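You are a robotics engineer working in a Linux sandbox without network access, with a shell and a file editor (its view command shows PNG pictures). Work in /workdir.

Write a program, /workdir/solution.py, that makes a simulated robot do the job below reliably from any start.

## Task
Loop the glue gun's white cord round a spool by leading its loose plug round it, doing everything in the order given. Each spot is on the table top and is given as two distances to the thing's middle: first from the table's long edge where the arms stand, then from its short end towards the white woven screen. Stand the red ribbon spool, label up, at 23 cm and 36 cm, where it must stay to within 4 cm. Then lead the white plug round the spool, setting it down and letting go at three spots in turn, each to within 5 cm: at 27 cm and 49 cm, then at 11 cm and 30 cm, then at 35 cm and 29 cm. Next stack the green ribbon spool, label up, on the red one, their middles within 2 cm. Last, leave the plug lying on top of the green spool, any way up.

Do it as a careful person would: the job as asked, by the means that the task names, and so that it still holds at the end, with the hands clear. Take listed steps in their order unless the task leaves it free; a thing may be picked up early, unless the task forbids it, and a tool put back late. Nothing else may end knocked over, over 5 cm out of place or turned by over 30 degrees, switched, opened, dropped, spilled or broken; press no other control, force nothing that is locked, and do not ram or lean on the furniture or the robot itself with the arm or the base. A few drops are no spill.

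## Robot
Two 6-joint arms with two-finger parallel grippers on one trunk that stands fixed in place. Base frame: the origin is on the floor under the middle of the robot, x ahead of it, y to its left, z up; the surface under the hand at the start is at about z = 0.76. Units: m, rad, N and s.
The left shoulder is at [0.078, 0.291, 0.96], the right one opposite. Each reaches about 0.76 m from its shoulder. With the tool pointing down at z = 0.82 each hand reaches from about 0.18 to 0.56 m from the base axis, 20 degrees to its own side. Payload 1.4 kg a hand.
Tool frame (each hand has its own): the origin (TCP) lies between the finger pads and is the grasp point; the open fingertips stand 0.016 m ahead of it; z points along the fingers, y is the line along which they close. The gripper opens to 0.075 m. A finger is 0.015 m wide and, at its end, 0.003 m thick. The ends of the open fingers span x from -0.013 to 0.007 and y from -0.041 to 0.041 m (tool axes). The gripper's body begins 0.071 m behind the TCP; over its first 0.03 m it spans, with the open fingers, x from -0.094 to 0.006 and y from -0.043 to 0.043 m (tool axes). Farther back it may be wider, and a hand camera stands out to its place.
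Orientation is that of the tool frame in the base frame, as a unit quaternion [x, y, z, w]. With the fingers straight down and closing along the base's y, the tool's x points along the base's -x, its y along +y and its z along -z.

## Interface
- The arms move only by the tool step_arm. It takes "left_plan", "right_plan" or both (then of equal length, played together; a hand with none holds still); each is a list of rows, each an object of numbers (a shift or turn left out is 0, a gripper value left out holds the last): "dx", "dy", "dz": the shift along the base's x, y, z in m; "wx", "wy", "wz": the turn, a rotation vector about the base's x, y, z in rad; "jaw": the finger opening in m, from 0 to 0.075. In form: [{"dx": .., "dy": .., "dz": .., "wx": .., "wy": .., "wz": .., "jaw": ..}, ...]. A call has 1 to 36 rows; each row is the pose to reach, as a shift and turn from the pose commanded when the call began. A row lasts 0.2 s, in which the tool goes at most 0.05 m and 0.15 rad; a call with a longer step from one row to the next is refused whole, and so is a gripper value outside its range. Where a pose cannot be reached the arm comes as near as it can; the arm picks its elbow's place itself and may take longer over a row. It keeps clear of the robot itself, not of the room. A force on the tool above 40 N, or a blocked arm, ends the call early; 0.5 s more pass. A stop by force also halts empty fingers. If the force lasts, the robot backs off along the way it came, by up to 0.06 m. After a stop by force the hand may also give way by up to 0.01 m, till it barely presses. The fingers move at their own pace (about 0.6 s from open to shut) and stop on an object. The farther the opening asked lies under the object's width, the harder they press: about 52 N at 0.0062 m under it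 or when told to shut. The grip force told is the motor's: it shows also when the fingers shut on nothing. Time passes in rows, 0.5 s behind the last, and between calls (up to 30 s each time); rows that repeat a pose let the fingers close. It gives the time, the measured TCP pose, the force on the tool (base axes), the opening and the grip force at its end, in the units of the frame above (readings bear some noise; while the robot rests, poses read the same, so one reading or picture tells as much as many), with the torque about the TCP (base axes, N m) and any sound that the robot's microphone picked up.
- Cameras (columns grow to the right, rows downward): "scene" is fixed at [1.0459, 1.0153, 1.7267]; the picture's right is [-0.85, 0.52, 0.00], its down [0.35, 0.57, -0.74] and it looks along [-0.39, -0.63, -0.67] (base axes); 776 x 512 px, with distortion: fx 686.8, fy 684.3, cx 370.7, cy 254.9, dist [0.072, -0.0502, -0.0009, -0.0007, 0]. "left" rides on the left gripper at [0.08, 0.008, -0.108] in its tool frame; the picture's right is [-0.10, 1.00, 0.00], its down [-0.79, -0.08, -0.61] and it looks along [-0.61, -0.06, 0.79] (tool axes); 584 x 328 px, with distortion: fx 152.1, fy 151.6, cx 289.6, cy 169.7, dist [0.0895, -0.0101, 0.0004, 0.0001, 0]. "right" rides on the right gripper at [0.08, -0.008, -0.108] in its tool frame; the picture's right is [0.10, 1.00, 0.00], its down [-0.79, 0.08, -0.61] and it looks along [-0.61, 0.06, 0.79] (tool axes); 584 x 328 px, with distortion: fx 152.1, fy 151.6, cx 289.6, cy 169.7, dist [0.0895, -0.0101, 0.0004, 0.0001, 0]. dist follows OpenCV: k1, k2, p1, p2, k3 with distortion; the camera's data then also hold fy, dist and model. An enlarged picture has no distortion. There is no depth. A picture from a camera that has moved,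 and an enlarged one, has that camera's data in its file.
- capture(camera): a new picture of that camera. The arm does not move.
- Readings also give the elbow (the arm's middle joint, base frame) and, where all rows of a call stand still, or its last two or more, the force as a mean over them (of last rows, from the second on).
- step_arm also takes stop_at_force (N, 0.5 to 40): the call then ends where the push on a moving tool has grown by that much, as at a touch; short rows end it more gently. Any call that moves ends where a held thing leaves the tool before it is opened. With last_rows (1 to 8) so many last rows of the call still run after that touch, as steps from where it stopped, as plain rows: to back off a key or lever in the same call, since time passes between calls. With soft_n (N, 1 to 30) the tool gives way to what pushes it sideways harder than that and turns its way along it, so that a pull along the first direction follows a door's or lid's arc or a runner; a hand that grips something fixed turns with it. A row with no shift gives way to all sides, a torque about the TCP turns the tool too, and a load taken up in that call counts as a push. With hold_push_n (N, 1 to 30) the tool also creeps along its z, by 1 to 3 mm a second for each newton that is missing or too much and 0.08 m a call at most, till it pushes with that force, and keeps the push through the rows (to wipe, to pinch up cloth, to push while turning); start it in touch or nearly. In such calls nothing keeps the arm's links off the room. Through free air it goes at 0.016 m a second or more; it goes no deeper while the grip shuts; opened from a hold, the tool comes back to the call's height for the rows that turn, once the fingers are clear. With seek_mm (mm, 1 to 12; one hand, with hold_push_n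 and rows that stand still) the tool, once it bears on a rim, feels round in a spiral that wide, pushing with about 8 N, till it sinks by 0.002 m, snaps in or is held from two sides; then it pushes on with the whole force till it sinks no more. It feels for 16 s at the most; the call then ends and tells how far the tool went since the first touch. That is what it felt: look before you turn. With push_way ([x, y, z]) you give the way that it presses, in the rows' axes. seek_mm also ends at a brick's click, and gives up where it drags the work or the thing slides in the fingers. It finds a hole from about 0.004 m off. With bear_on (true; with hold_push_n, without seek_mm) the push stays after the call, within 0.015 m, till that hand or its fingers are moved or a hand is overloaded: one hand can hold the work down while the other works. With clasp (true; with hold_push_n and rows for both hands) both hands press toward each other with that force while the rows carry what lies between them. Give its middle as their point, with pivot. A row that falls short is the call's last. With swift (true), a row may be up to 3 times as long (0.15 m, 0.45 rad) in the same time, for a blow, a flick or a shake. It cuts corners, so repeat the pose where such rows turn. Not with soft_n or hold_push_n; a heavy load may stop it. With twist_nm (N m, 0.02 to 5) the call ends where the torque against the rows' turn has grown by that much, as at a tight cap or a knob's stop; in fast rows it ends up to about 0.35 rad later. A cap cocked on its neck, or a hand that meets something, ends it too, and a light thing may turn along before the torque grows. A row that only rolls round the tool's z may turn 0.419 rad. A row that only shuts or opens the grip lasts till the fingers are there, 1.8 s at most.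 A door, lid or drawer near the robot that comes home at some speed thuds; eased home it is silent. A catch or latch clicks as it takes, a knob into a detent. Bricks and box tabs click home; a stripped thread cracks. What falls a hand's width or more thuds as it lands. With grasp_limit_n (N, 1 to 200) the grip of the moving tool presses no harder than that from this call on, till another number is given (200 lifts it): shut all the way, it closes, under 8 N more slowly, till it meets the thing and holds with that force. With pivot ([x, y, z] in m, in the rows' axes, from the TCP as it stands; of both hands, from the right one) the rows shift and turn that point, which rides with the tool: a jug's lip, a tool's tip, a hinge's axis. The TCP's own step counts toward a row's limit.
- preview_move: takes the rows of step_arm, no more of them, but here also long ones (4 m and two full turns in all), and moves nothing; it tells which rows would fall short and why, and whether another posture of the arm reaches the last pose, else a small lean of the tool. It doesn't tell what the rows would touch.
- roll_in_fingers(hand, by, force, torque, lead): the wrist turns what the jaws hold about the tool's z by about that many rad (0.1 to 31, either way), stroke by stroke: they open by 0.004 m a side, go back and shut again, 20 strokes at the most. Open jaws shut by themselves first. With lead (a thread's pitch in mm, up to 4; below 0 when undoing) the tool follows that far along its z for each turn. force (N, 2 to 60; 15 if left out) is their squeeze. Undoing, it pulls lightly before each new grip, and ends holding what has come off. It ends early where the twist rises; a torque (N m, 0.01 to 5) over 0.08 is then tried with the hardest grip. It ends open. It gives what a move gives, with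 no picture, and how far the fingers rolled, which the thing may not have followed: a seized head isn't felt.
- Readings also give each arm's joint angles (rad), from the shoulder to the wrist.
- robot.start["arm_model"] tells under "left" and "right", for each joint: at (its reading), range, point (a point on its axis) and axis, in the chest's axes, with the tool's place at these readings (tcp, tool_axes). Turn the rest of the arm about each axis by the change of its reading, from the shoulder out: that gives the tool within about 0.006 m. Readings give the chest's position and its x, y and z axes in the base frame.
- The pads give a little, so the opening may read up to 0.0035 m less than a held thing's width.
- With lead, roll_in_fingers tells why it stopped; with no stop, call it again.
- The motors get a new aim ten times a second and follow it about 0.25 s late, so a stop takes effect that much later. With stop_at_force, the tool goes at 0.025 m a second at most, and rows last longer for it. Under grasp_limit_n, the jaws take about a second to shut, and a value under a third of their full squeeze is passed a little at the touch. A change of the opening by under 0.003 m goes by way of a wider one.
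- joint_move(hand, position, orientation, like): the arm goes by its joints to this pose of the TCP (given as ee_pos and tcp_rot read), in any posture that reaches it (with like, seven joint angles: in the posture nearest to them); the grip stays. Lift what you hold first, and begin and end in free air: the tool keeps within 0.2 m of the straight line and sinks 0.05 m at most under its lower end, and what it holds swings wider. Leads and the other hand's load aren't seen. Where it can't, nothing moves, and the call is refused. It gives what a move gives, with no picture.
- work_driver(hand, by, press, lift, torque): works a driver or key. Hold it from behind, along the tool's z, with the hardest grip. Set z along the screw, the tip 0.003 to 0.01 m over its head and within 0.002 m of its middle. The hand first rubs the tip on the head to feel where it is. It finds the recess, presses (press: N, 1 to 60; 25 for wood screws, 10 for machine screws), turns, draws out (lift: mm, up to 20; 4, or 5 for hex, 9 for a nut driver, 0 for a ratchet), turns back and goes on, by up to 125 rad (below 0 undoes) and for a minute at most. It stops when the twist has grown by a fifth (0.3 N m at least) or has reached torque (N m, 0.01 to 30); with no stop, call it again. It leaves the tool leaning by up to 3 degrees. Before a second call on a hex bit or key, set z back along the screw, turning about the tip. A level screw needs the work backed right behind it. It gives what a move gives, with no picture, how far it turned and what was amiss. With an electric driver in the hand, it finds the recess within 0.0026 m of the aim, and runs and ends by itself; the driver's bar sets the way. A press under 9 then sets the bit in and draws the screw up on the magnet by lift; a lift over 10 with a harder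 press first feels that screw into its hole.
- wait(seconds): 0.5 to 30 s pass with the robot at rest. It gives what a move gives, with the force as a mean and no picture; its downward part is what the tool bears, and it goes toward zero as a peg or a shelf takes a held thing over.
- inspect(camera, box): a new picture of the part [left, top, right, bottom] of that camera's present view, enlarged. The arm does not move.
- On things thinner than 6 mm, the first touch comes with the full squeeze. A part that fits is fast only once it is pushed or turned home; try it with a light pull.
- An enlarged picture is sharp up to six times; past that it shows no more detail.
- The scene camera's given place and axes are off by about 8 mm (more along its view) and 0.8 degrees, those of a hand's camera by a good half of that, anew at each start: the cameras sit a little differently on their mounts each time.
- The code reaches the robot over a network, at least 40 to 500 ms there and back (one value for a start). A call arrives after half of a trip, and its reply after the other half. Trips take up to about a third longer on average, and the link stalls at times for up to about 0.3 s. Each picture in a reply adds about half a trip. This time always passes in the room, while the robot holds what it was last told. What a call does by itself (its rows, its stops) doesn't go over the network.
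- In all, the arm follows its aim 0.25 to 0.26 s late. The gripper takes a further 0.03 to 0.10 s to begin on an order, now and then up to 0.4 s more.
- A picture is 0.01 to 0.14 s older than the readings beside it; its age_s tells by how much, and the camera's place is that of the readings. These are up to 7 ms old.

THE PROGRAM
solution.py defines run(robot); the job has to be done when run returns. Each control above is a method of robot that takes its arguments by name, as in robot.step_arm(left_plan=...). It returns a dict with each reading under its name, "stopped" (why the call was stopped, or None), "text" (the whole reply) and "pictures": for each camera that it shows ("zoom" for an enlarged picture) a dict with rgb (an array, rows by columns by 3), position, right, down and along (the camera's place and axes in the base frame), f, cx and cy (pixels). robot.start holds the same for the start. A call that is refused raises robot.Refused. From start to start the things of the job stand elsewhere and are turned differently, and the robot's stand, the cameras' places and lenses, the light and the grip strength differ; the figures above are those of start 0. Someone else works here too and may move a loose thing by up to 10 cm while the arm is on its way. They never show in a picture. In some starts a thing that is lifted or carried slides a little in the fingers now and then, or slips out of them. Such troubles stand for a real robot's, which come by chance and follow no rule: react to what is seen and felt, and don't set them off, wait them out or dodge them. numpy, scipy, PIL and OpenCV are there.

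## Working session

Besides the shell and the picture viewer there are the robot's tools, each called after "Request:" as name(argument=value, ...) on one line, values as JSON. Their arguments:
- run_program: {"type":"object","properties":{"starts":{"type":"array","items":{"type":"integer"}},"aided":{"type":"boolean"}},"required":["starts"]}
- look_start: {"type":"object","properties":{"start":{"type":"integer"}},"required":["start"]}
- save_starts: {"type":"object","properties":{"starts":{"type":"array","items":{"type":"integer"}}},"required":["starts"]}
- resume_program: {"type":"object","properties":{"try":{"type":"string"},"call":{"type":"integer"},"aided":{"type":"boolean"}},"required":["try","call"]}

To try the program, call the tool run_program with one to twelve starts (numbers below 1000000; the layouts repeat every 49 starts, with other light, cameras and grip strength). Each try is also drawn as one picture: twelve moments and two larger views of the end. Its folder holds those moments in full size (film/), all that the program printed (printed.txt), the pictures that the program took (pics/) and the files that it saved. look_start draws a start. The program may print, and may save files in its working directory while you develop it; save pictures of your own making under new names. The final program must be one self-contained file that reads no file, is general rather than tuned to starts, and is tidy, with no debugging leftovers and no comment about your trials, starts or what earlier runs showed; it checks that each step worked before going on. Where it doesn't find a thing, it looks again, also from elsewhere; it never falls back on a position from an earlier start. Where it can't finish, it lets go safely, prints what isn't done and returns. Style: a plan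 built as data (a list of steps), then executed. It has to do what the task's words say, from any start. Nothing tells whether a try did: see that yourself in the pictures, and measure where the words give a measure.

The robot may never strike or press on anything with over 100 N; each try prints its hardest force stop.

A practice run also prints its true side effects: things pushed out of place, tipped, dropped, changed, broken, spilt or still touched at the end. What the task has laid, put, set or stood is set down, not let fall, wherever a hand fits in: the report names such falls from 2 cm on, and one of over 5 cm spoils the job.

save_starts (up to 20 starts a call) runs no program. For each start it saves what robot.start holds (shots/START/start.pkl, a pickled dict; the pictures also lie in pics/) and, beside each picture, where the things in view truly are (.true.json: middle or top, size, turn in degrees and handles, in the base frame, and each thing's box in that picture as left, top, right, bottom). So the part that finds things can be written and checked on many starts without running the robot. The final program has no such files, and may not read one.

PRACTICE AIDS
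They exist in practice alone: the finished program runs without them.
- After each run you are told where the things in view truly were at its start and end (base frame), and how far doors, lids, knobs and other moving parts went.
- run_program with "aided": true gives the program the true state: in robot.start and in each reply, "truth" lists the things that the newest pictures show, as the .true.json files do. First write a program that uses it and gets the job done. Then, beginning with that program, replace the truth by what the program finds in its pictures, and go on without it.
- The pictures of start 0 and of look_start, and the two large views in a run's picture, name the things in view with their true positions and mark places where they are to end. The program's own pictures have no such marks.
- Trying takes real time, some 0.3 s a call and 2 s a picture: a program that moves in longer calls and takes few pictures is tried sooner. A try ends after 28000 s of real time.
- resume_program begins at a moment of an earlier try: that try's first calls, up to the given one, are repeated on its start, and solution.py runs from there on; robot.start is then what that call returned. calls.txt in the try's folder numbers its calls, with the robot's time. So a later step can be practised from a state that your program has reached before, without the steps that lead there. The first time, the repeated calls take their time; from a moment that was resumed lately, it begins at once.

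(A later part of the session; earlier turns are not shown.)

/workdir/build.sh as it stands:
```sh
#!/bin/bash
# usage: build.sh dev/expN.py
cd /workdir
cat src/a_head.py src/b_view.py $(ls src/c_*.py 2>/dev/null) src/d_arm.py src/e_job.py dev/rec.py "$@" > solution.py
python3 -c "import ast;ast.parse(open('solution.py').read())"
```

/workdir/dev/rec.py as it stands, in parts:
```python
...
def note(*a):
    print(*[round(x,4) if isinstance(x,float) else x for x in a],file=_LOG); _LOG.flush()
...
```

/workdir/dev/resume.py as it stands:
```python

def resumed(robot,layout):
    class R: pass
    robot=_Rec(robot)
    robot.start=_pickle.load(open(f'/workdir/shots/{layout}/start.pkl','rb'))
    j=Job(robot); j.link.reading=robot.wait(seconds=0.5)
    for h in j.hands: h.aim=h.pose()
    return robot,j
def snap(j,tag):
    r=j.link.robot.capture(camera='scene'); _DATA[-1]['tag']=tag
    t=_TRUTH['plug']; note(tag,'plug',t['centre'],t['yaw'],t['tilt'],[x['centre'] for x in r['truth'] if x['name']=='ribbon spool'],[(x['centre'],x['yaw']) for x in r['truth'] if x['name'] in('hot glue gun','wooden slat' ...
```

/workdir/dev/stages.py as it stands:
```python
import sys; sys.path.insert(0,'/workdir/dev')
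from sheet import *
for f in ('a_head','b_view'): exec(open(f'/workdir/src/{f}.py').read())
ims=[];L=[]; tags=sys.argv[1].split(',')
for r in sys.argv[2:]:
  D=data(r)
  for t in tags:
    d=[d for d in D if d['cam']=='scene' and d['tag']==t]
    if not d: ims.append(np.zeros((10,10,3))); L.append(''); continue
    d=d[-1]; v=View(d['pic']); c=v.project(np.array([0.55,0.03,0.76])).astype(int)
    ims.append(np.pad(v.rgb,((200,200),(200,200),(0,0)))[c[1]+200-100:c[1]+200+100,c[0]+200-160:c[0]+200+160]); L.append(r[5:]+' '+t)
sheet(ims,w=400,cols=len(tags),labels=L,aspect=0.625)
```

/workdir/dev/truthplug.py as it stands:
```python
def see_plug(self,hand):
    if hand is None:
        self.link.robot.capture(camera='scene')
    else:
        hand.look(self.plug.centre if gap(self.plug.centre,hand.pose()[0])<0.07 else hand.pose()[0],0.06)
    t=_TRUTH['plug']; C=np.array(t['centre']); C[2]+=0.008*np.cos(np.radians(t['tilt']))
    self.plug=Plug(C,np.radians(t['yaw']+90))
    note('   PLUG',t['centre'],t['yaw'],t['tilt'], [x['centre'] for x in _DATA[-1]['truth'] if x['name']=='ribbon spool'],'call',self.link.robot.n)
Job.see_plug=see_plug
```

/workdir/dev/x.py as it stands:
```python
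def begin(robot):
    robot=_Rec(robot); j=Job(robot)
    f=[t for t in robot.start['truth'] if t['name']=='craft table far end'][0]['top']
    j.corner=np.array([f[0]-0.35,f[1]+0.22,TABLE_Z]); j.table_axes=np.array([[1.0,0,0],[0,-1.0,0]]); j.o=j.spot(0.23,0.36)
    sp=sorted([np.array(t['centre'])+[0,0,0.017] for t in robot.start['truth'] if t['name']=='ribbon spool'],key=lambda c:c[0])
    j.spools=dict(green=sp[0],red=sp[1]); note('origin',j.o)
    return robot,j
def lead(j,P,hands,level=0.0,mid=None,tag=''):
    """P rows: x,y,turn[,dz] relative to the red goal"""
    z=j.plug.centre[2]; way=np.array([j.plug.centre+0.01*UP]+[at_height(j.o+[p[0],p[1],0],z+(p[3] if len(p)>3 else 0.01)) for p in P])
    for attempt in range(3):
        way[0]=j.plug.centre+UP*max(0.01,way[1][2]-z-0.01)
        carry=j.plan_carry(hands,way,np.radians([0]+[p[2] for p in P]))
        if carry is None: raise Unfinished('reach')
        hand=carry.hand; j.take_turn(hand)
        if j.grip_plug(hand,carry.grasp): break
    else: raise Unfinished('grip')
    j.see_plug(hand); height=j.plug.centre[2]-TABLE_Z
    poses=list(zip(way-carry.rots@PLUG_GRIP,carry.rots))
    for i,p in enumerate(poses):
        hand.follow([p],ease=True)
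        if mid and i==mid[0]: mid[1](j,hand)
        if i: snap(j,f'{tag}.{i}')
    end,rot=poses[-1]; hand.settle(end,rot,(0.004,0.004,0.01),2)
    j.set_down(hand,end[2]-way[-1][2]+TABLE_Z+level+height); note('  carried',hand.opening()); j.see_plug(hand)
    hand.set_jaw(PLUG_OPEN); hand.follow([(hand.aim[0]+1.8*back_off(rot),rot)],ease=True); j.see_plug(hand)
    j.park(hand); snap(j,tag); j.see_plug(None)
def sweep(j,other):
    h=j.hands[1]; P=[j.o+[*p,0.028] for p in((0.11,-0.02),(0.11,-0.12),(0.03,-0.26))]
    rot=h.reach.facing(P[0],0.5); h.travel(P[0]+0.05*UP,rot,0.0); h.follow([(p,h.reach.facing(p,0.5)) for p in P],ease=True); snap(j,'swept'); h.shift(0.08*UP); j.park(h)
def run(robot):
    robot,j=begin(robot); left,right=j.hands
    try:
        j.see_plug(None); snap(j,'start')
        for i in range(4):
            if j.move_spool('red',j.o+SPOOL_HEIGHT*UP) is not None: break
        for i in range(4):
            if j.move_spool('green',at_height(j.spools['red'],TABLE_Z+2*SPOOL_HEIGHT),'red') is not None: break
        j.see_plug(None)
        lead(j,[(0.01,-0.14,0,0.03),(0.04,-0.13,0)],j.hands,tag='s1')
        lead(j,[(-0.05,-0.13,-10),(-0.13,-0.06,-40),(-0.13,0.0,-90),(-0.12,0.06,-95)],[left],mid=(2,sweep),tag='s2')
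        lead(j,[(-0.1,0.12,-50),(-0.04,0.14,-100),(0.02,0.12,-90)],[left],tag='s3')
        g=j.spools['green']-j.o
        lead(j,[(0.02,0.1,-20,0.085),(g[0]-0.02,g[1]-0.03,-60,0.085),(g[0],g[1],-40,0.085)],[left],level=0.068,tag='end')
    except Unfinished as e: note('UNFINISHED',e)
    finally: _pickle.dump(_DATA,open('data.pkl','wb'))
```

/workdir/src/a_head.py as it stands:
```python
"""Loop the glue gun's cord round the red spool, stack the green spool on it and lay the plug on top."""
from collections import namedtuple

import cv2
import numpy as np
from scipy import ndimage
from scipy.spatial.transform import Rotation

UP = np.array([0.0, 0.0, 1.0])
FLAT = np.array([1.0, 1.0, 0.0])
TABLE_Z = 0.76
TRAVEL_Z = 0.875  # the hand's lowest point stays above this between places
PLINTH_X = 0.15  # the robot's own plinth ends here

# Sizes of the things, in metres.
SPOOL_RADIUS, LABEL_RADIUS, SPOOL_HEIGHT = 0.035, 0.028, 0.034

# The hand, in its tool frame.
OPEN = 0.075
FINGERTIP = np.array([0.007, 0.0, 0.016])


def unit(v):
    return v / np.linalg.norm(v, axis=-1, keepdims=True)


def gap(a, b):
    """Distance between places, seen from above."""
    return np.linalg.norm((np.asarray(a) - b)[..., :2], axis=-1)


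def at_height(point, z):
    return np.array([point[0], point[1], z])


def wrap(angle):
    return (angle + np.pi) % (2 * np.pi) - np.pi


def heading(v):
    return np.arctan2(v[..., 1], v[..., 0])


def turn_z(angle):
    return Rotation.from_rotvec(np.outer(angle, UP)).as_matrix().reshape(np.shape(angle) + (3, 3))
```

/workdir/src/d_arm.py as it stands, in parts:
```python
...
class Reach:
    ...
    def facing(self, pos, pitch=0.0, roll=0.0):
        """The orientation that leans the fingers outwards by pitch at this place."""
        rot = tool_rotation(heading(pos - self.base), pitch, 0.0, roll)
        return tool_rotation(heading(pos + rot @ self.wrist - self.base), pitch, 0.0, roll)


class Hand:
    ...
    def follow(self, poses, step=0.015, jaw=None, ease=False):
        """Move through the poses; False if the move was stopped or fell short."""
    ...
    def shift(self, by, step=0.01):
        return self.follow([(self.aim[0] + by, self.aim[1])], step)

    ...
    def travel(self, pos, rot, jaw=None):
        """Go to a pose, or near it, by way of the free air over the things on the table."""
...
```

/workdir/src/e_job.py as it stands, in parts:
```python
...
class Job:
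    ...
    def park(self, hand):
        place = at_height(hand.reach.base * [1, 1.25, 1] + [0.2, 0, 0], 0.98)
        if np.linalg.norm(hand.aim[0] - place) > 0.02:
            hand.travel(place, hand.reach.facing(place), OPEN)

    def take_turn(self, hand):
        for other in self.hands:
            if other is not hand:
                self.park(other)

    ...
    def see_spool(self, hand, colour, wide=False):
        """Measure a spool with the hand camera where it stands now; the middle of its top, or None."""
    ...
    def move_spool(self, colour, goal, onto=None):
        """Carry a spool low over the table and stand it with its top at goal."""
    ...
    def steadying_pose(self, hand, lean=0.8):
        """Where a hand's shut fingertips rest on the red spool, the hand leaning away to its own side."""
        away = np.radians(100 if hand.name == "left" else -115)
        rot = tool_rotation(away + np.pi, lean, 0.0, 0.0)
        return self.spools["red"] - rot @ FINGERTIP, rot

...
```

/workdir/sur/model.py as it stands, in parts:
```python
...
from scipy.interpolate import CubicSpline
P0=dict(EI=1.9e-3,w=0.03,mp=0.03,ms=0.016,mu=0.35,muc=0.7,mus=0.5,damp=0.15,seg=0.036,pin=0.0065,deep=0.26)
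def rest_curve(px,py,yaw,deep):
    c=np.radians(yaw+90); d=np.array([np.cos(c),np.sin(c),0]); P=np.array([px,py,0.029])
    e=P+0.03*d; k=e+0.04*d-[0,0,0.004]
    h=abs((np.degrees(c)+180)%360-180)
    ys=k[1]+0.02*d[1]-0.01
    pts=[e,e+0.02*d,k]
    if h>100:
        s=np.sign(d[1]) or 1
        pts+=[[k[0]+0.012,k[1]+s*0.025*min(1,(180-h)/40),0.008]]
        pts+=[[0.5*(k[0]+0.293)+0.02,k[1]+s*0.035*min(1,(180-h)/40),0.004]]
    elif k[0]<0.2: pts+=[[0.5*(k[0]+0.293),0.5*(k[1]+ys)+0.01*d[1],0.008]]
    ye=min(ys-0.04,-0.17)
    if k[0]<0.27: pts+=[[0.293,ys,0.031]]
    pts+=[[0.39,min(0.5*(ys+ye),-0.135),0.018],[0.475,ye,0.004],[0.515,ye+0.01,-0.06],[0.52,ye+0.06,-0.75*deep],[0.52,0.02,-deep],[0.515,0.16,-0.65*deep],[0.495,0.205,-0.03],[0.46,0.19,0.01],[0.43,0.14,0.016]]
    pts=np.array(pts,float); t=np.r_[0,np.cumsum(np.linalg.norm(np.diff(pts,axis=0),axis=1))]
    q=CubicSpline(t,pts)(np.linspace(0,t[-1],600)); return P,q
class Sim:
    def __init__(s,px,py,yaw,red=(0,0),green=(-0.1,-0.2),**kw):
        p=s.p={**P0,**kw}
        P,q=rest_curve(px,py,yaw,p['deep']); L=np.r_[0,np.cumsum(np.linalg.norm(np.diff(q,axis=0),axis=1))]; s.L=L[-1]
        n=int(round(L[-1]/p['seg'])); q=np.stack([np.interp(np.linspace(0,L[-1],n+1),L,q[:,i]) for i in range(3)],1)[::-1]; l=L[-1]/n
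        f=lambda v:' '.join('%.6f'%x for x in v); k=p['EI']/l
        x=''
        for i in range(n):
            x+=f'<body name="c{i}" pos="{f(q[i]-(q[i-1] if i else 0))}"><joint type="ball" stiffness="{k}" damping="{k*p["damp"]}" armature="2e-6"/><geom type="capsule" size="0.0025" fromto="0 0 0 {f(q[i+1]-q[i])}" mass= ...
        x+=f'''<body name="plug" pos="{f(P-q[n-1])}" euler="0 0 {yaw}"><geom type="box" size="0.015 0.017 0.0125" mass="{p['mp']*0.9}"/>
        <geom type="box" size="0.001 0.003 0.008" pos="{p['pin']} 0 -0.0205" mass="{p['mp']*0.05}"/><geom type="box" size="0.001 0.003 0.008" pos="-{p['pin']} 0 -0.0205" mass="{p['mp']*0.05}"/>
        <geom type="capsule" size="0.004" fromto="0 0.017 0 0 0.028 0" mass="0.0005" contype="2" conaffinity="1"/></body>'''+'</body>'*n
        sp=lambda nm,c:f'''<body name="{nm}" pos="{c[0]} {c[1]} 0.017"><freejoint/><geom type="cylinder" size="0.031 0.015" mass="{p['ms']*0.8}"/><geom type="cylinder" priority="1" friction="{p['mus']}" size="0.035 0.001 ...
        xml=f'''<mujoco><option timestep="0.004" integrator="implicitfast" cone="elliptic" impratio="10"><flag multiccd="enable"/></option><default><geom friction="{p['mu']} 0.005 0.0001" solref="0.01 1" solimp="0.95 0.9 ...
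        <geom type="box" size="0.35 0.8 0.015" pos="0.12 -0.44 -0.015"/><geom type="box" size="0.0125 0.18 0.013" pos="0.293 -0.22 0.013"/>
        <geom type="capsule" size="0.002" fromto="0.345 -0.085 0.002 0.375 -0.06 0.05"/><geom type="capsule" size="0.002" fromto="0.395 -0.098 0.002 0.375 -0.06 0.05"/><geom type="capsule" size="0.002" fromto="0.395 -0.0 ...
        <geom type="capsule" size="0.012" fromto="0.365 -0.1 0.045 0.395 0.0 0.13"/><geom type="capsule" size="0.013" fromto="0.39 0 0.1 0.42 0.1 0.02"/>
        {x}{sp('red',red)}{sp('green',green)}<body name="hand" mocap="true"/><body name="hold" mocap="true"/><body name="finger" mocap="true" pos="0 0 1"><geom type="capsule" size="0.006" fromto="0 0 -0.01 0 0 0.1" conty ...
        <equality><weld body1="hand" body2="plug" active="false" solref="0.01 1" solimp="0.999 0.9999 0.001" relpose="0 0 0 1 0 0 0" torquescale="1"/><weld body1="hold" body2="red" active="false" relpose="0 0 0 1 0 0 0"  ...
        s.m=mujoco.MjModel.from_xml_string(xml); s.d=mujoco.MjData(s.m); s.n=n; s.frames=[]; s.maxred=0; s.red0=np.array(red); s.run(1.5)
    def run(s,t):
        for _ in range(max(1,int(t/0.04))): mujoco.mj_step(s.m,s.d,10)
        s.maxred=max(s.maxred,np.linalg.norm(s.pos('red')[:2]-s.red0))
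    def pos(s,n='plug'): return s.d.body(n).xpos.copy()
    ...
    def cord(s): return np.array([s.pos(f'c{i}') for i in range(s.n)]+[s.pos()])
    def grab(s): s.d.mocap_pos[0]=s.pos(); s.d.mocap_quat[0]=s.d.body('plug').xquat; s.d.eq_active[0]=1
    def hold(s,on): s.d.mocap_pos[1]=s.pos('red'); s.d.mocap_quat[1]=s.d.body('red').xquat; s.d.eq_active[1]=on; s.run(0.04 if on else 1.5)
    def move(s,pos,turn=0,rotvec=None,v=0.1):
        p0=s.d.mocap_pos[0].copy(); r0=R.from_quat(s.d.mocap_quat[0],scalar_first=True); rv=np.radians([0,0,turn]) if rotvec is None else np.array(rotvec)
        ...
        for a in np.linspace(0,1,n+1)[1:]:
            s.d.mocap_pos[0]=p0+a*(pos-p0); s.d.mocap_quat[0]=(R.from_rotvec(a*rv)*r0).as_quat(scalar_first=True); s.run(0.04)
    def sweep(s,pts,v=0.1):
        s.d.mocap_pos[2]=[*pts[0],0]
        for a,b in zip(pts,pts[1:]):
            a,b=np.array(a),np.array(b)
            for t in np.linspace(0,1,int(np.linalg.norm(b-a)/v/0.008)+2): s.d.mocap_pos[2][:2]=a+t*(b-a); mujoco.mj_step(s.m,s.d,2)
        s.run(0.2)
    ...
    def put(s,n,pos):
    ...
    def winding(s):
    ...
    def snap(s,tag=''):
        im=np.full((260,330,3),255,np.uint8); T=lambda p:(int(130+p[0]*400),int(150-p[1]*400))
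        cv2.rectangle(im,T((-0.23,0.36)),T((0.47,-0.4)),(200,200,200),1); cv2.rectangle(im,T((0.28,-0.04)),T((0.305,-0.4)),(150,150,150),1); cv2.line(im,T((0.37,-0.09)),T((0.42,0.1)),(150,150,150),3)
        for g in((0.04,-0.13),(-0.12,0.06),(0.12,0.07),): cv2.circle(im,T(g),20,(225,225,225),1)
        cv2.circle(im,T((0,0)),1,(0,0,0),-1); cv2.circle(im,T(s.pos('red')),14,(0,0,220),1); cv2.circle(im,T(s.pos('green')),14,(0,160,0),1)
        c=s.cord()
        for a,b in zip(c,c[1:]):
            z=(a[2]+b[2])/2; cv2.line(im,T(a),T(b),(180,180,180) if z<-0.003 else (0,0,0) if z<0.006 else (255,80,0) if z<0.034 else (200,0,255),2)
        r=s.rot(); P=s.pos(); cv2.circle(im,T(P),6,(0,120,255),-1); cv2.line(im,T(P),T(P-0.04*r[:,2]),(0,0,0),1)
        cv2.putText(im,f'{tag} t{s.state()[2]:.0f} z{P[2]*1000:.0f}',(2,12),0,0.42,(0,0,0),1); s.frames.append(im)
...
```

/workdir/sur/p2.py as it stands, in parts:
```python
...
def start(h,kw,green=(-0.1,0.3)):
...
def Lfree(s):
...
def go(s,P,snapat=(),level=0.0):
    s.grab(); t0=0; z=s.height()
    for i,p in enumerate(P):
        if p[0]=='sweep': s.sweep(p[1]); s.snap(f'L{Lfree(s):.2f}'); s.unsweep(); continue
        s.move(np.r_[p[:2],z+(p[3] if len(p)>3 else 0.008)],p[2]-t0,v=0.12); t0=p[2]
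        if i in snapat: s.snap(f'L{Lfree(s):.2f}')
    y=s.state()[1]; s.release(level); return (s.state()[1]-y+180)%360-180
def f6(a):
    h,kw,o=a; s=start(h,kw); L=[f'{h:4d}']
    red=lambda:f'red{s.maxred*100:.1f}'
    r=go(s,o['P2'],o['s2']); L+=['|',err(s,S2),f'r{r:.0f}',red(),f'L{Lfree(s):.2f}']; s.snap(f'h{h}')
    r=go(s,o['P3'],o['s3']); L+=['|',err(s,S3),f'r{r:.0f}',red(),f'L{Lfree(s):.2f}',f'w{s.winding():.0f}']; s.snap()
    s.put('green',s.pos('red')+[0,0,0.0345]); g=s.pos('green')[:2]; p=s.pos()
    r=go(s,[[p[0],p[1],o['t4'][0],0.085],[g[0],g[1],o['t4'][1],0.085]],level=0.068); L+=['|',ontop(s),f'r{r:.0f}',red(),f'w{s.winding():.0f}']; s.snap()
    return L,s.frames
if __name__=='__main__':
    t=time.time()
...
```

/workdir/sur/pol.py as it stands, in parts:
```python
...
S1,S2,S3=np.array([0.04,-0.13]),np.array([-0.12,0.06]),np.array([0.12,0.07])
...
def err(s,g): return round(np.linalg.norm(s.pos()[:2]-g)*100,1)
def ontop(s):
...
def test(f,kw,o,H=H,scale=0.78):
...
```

View /workdir/dev/a.png

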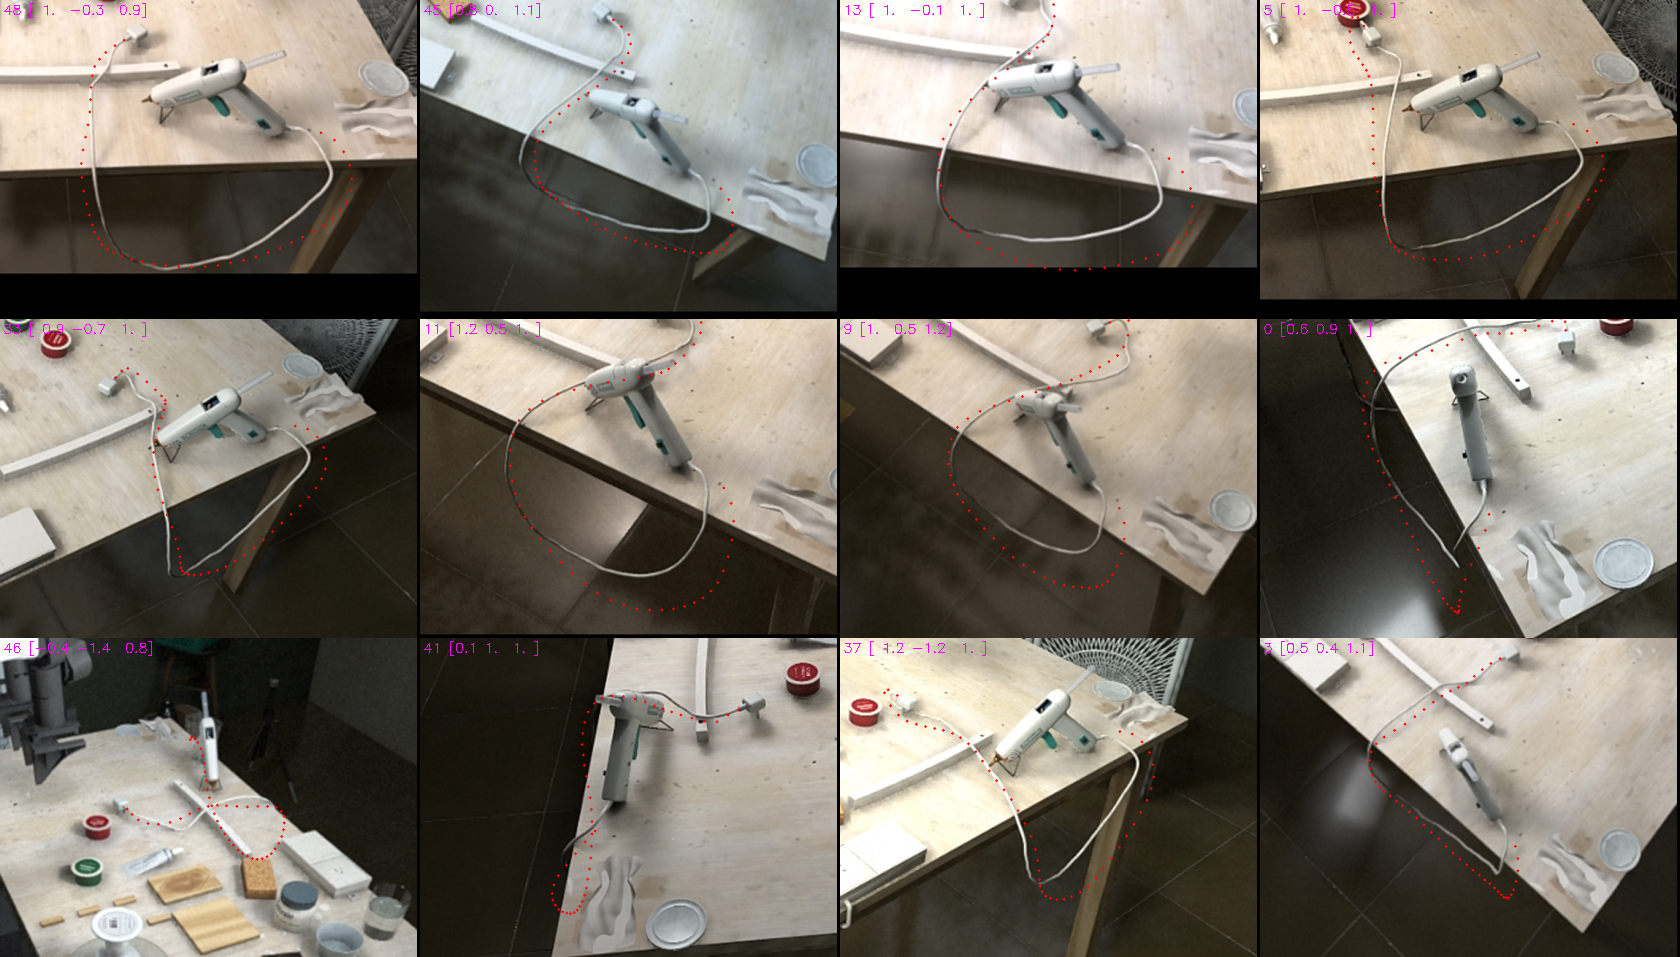

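```bash
cd /workdir/sur && python3 - <<'EOF'
s=open('model.py').read()
s=s.replace("[0.52,0.02,-deep],[0.515,0.16,-0.65*deep],[0.495,0.205,-0.03],[0.46,0.19,0.01],[0.43,0.14,0.016]]","[0.52,-0.02,-deep],[0.515,0.105,-0.62*deep],[0.497,0.165,-0.03],[0.46,0.15,0.01],[0.43,0.11,0.016]]")
s=s.replace("P,q=rest_curve(px,py,yaw,p['deep']); L=","""for dp in np.arange(0.1,0.4,0.005):
            P,q=rest_curve(px,py,yaw,dp)
            if np.linalg.norm(np.diff(q,axis=0),axis=1).sum()>p['length']: break
        L=""").replace("deep=0.26)","length=1.12)")
s=s.replace('0.42 0.1 0.02"','0.42 0.075 0.02"')
s=s.replace('''<weld body1="hold"''','''{"".join(f'<weld name="w{i}" body1="hand" body2="c{i}" active="false" solref="0.01 1" solimp="0.999 0.9999 0.001" relpose="0 0 0 1 0 0 0" torquescale="1"/>' for i in range(n))}<weld name="hold" body1="hold"''')
s=s.replace("s.d.eq_active[1]=on","s.d.eq_active[s.n+1]=on")
s=s.replace('''    def sweep(s''','''    def grabcord(s,x):
        c=s.cord(); i=int(np.argmin(abs(c[:-1,0]-x)+(c[:-1,2]<-0.002))); s.d.mocap_pos[0]=c[i]; s.d.mocap_quat[0]=s.d.body(f'c{i}').xquat; s.d.eq_active[1+i]=1; return (s.n-i)*s.L/s.n+0.03
    def drop(s): s.run(0.5); s.d.eq_active[:s.n+1]=0; s.run(2.0)
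    def sweep(s''')
s=s.replace("im=np.full((260,330,3)","im=np.full((250,300,3)").replace("(int(130+p[0]*400),int(150-p[1]*400))","(int(105+p[0]*380),int(105-p[1]*380))").replace("T(g),20","T(g),19").replace("),14,(0,","),13,(0,")
open('model.py','w').write(s)
from model import *
for a in[(0.22,-0.11,214),(0.13,-0.09,66)]: print([np.linalg.norm(np.diff(rest_curve(*a,d)[1],axis=0),axis=1).sum().round(2) for d in(0.2,0.26)])
EOF
rm -f /tmp/s1_*; cat > p3.py <<'EOF'
from p2 import *
def draw(s,o):
    l=s.grabcord(o['x']); t0=0; r0=0
    for x,y,z,t,roll in o['D']:
        ax=np.array([np.cos(np.radians(t)),np.sin(np.radians(t)),0])
        s.move(np.array([x,y,z]),rotvec=(R.from_rotvec(ax*np.radians(roll-r0))*R.from_rotvec([0,0,np.radians(t-t0)])).as_rotvec()); t0,r0=t,roll
    s.drop(); return l
def fd(a):
    h,kw,o=a; s=start(h,kw); L=[f'{h:4d}']
    if callable(o): o=o(h)
    red=lambda:f'red{s.maxred*100:.1f}'
    go(s,o['P1']); l=draw(s,o); L+=[f'l{l:.2f}',red(),f'L{Lfree(s):.2f}']; s.snap(f'h{h}')
    r=go(s,o['P2']); L+=['|',err(s,S2),f'r{r:.0f}',red()]; s.snap()
    r=go(s,o['P3']); L+=['|',err(s,S3),f'r{r:.0f}',red(),f'w{s.winding():.0f}']; s.snap()
    s.put('green',s.pos('red')+[0,0,0.0345]); g=s.pos('green')[:2]; p=s.pos()
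    r=go(s,[[p[0],p[1],o['t4'][0],0.085],[g[0]-0.02,g[1]-0.03,o['t4'][1],0.085],[g[0],g[1],o['t4'][2],0.085]],level=0.068); L+=['|',ontop(s),f'r{r:.0f}',red(),f'w{s.winding():.0f}']; s.snap()
    return L,s.frames
if __name__=='__main__':
    o=dict(P1=[[-0.08,-0.15,0],[-0.18,-0.1,-10],[-0.17,-0.08,-10]],x=0.12,D=[[0.02,-0.22,0.02,-35,0],[-0.1,-0.29,0.015,-70,0],[-0.12,-0.24,0.008,-70,0]],
       P2=[[-0.16,0.08,-30],[-0.13,0.06,-25]],P3=[[-0.1,0.13,-40],[-0.02,0.16,-75],[0.11,0.09,-90],[0.1,0.09,-75]],t4=[-10,-50,-30])
    test(fd,{},o,scale=0.8)
EOF
python3 p3.py
```

```text
[np.float64(1.0), np.float64(1.1)]
[np.float64(1.18), np.float64(1.28)]
-165 l0.43 red0.0 L0.82 | 7.0 r11 red0.0 | 3.8 r-13 red4.7 w-313 | False r38 red8.7 w-270
-110 l0.39 red0.0 L0.86 | 1.8 r6 red0.0 | 2.8 r1 red0.0 w-333 | False r62 red0.0 w-335
 -55 l0.32 red0.0 L0.79 | 2.5 r113 red0.0 | 8.7 r-41 red0.2 w48 | False r45 red7.8 w-98
   0 l0.28 red0.0 L0.79 | 2.1 r-10 red0.0 | 2.9 r-0 red0.6 w-330 | True r59 red0.6 w-157
  50 l0.32 red0.0 L0.79 | 1.2 r1 red0.0 | 6.7 r-33 red0.0 w45 | False r20 red0.0 w-99
  95 l0.39 red0.6 L0.86 | 1.0 r2 red1.0 | 3.1 r6 red3.2 w40 | False r-159 red3.2 w-225
 150 l0.46 red0.0 L0.86 | 1.0 r1 red0.0 | 4.0 r13 red1.7 w-323 | False r-4 red2.4 w-25
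```

View /workdir/dev/a.png

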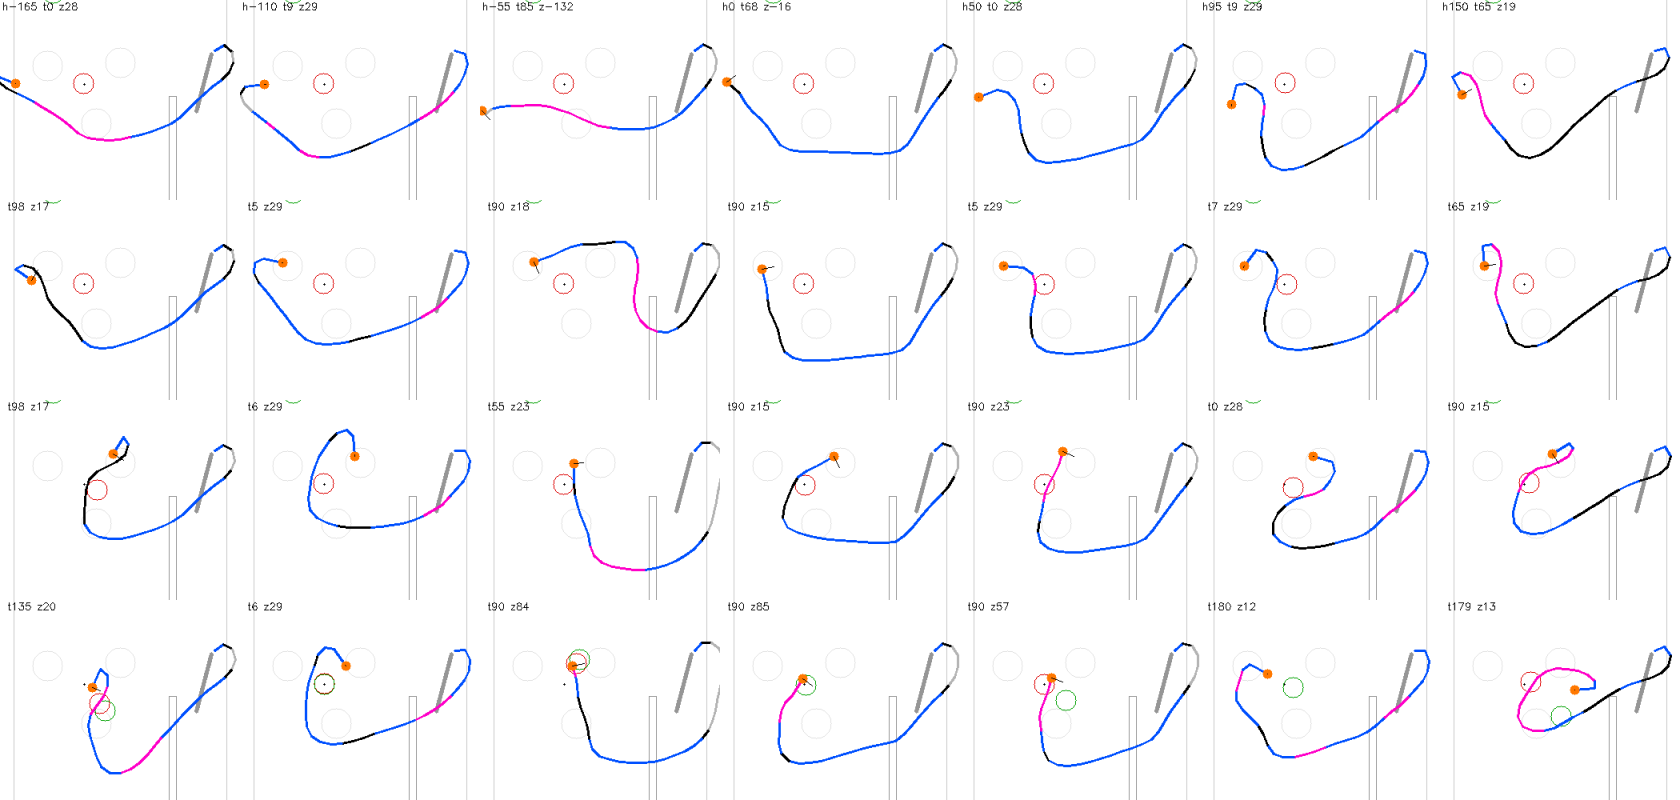

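```bash
cd /workdir && grep -n -A22 'plan right' runs/017_start17/log.txt | cut -c1-150 | grep -v down | head -24; cat sur/fit.py | head -40; python3 dev/stages.py start,s1.1,s1.2,s1 runs/017_start17
```

```text
36:  plan right 5.5506 take/put 2.523 2.5875 lean twist tip short [-63.  -0.  29.  86.]
37-   PLUG [0.725, -0.005, 0.78] -110.0 3 [[0.472, 0.094, 0.777], [0.482, 0.089, 0.811]] call 63
38-   PLUG [0.725, -0.005, 0.78] -110.0 3 [[0.472, 0.094, 0.777], [0.482, 0.089, 0.811]] call 66
39-  opening 0.0358 [ 0.0008 -0.001   0.0012]
40-   PLUG [0.73, -0.006, 0.781] -102.0 6 [[0.472, 0.094, 0.777], [0.482, 0.089, 0.811]] call 70
41-s1.1 plug [0.498, -0.045, 0.798] -119.0 22 [[0.47, 0.096, 0.777], [0.48, 0.09, 0.811]] [([0.773, -0.13, 0.773], 90.0)] call 73
42-s1.2 plug [0.523, -0.039, 0.788] -118.0 21 [[0.47, 0.096, 0.777], [0.48, 0.09, 0.811]] [([0.773, -0.13, 0.773], 90.0)] call 75
46-  carried 0.0352
47-   PLUG [0.524, -0.041, 0.787] -119.0 21 [[0.47, 0.096, 0.777], [0.48, 0.09, 0.811]] call 80
48-   PLUG [0.722, -0.044, 0.78] -87.0 2 [[0.47, 0.096, 0.777], [0.48, 0.09, 0.811]] call 83
49-s1 plug [0.722, -0.044, 0.78] -87.0 2 [[0.47, 0.096, 0.777], [0.48, 0.09, 0.811]] [] call 86
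50-   PLUG [0.722, -0.044, 0.78] -87.0 2 [[0.47, 0.096, 0.777], [0.48, 0.09, 0.811]] call 87
51-  plan left inf take/put 7.2811 inf lean twist tip short [ -69.  -29.  -46. -138.]
52-UNFINISHED reach
from model import *
import time,sys
def V(x,y,z,o): return np.array([x-o[0],y-o[1],z])
def wrap(a): return (a+180)%360-180
def scen(show=False,**kw):
    out=[];rows=[]
    def to(s,x,y,dz,yaw,o): s.move(V(x,y,0.029+dz,o),wrap(yaw-s.state()[1]))
    def obs(s,x,y,yaw,o,tilt=2):
        p,a,t=s.state(); out.append((np.linalg.norm((p-V(x,y,0,o))[:2])*100,wrap(a-yaw),t-tilt)); s.snap()
    def red(s,x,y,o): out.append((np.linalg.norm((s.pos('red')-V(x,y,0,o))[:2])*100,0,0))
    o=(0.43,0.09); s=Sim(0.18,-0.109,156,red=(-0.002,-0.009),**kw); obs(s,0.61,-0.019,156,o)
    s.grab(); to(s,0.467,-0.039,0.025,-140,o); s.release(); obs(s,0.507,-0.034,-163,o)
    s.grab(); to(s,0.512,-0.1,0.0,-162,o); to(s,0.461,-0.045,0.02,-90,o); s.release(); obs(s,0.523,-0.042,-160,o)
    s.grab(); to(s,0.43,-0.06,0.015,-168,o); to(s,0.34,-0.03,0.015,-178,o); to(s,0.3,0.05,0.015,174,o); to(s,0.315,0.145,0.015,165,o); s.release(); obs(s,0.316,0.143,-175,o); red(s,0.428,0.081,o)
    s.grab(); to(s,0.308,0.139,0.001,-155,o); to(s,0.249,0.176,0.001,-146,o); red(s,0.414,0.112,o); s.release(); obs(s,0.27,0.169,-153,o); rows.append(s.frames)
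    o=(0.48,0.04); s=Sim(0.131,-0.107,5,red=(-0.004,0),green=(-0.14,-0.23),**kw); obs(s,0.611,-0.067,5,o)
    s.grab(); to(s,0.611,-0.067,0.03,-8,o); to(s,0.486,-0.1,0.06,-21,o); to(s,0.52,-0.091,0.01,-33,o); s.release(); obs(s,0.543,-0.107,-9,o)
    s.grab(); to(s,0.523,-0.091,0.005,-5,o); s.release(); obs(s,0.532,-0.096,-5,o)
    s.grab(); s.hold(1)
    for a,r,y in((-110,0.115,-2),(-140,0.115,0),(-165,0.15,-4),(-188,0.17,-12)): to(s,0.473+r*np.cos(np.radians(a)),0.04+r*np.sin(np.radians(a)),0.008,y,o)
    to(s,0.347,0.095,0.008,-39,o); s.release(); obs(s,0.297,0.039,-25,o,51); s.hold(0); red(s,0.478,0.039,o)
    s.grab(); to(s,0.349,0.087,0.008,-27,o); red(s,0.512,0.074,o); s.release(); obs(s,0.347,0.082,-21,o,50); rows.append(s.frames)
    if show: save(rows); print(np.round(out,1).T, s.L)
    e=np.array(out); return np.mean(np.minimum(e[:,0],6)+np.minimum(abs(e[:,1]),45)/15+np.minimum(abs(e[:,2]),60)/40)
if __name__=='__main__':
    t=time.time(); print(scen(True,**eval(sys.argv[1]) if len(sys.argv)>1 else {}),time.time()-t)
```

View /workdir/dev/a.png

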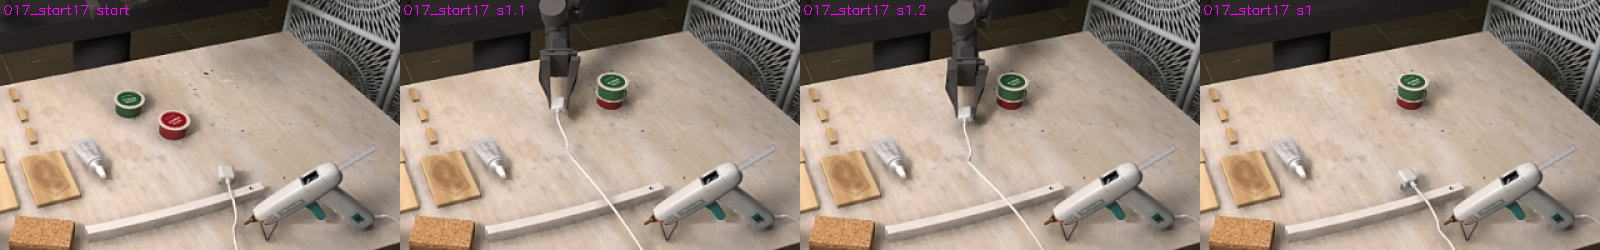

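```bash
cd /workdir && python3 - <<'EOF'
s=open('dev/x.py').read()
a=s.index('def sweep')
s=s[:a].replace("if mid and i==mid[0]: mid[1](j,hand)","if mid and i in mid: mid[i](j,hand)").replace("        hand.follow([p],ease=True)\n","        if not hand.follow([p],ease=True): hand.follow([(p[0],hand.aim[1])],ease=True)\n")+'''
def sweep(j,other):
    h=j.hands[1]; P=[j.o+[*p,0.028] for p in((0.12,-0.02),(0.12,-0.12),(0.04,-0.26))]
    rot=h.reach.facing(P[0],0.5)
    if not h.travel(P[0]+0.05*UP,rot,0.0):
        other.shift(np.array([-0.01,0.05,0.02])); h.travel(P[0]+0.05*UP,rot,0.0)
    h.follow([(p,h.reach.facing(p,0.5)) for p in P],ease=True); snap(j,'swept.')
def unsweep(j,other):
    h=j.hands[1]; h.shift(np.array([0.04,0.06,0.0])); h.shift(0.1*UP); j.park(h)
def run(robot):
    robot,j=begin(robot); left,right=j.hands
    try:
        j.see_plug(None); snap(j,'start')
        for i in range(4):
            if j.move_spool('red',j.o+SPOOL_HEIGHT*UP) is not None: break
        for i in range(4):
            if (j.spools['green']-j.o)[1]<-0.3 or j.move_spool('green',j.o+[-0.13,-0.335,SPOOL_HEIGHT]) is not None: break
        j.see_plug(None)
        lead(j,[(0.08,-0.14,0,0.02),(-0.08,-0.15,-5,0.02),(0.03,-0.14,-20)],j.hands,tag='s1')
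        if gap(j.plug.centre,j.o+[0.04,-0.13,0])>0.08: lead(j,[(0.08,-0.14,0,0.02),(-0.15,-0.15,-20,0.02),(0.03,-0.14,-50)],j.hands,tag='s1b')
        lead(j,[(-0.07,-0.13,-10),(-0.155,-0.02,-40,0.03),(-0.155,0.09,-75),(-0.125,0.06,-75)],[left],mid={2:sweep,3:unsweep},tag='s2')
        lead(j,[(-0.1,0.12,-45),(-0.03,0.15,-90),(0.1,0.09,-105),(0.1,0.085,-85)],[left],tag='s3')
        j.take_turn(left); p,r=j.steadying_pose(left,0.2); left.travel(p+0.06*UP,r,OPEN); j.see_spool(left,'red')
        for i in range(4):
            if j.move_spool('green',at_height(j.spools['red'],TABLE_Z+2*SPOOL_HEIGHT),'red') is not None: break
        for h in j.hands: j.park(h)
        j.see_plug(None); snap(j,'stacked')
        g=j.spools['green']-j.o
        lead(j,[(0.05,0.1,-15,0.085),(g[0]-0.025,g[1]-0.03,-55,0.085),(g[0],g[1],-35,0.085)],[left],level=0.068,tag='end')
    except Unfinished as e: note('UNFINISHED',e)
    finally: _pickle.dump(_DATA,open('data.pkl','wb'))
'''
open('dev/x.py','w').write(s)
EOF
./build.sh dev/resume.py dev/truthplug.py dev/x.py
```

```text
(no output)
```

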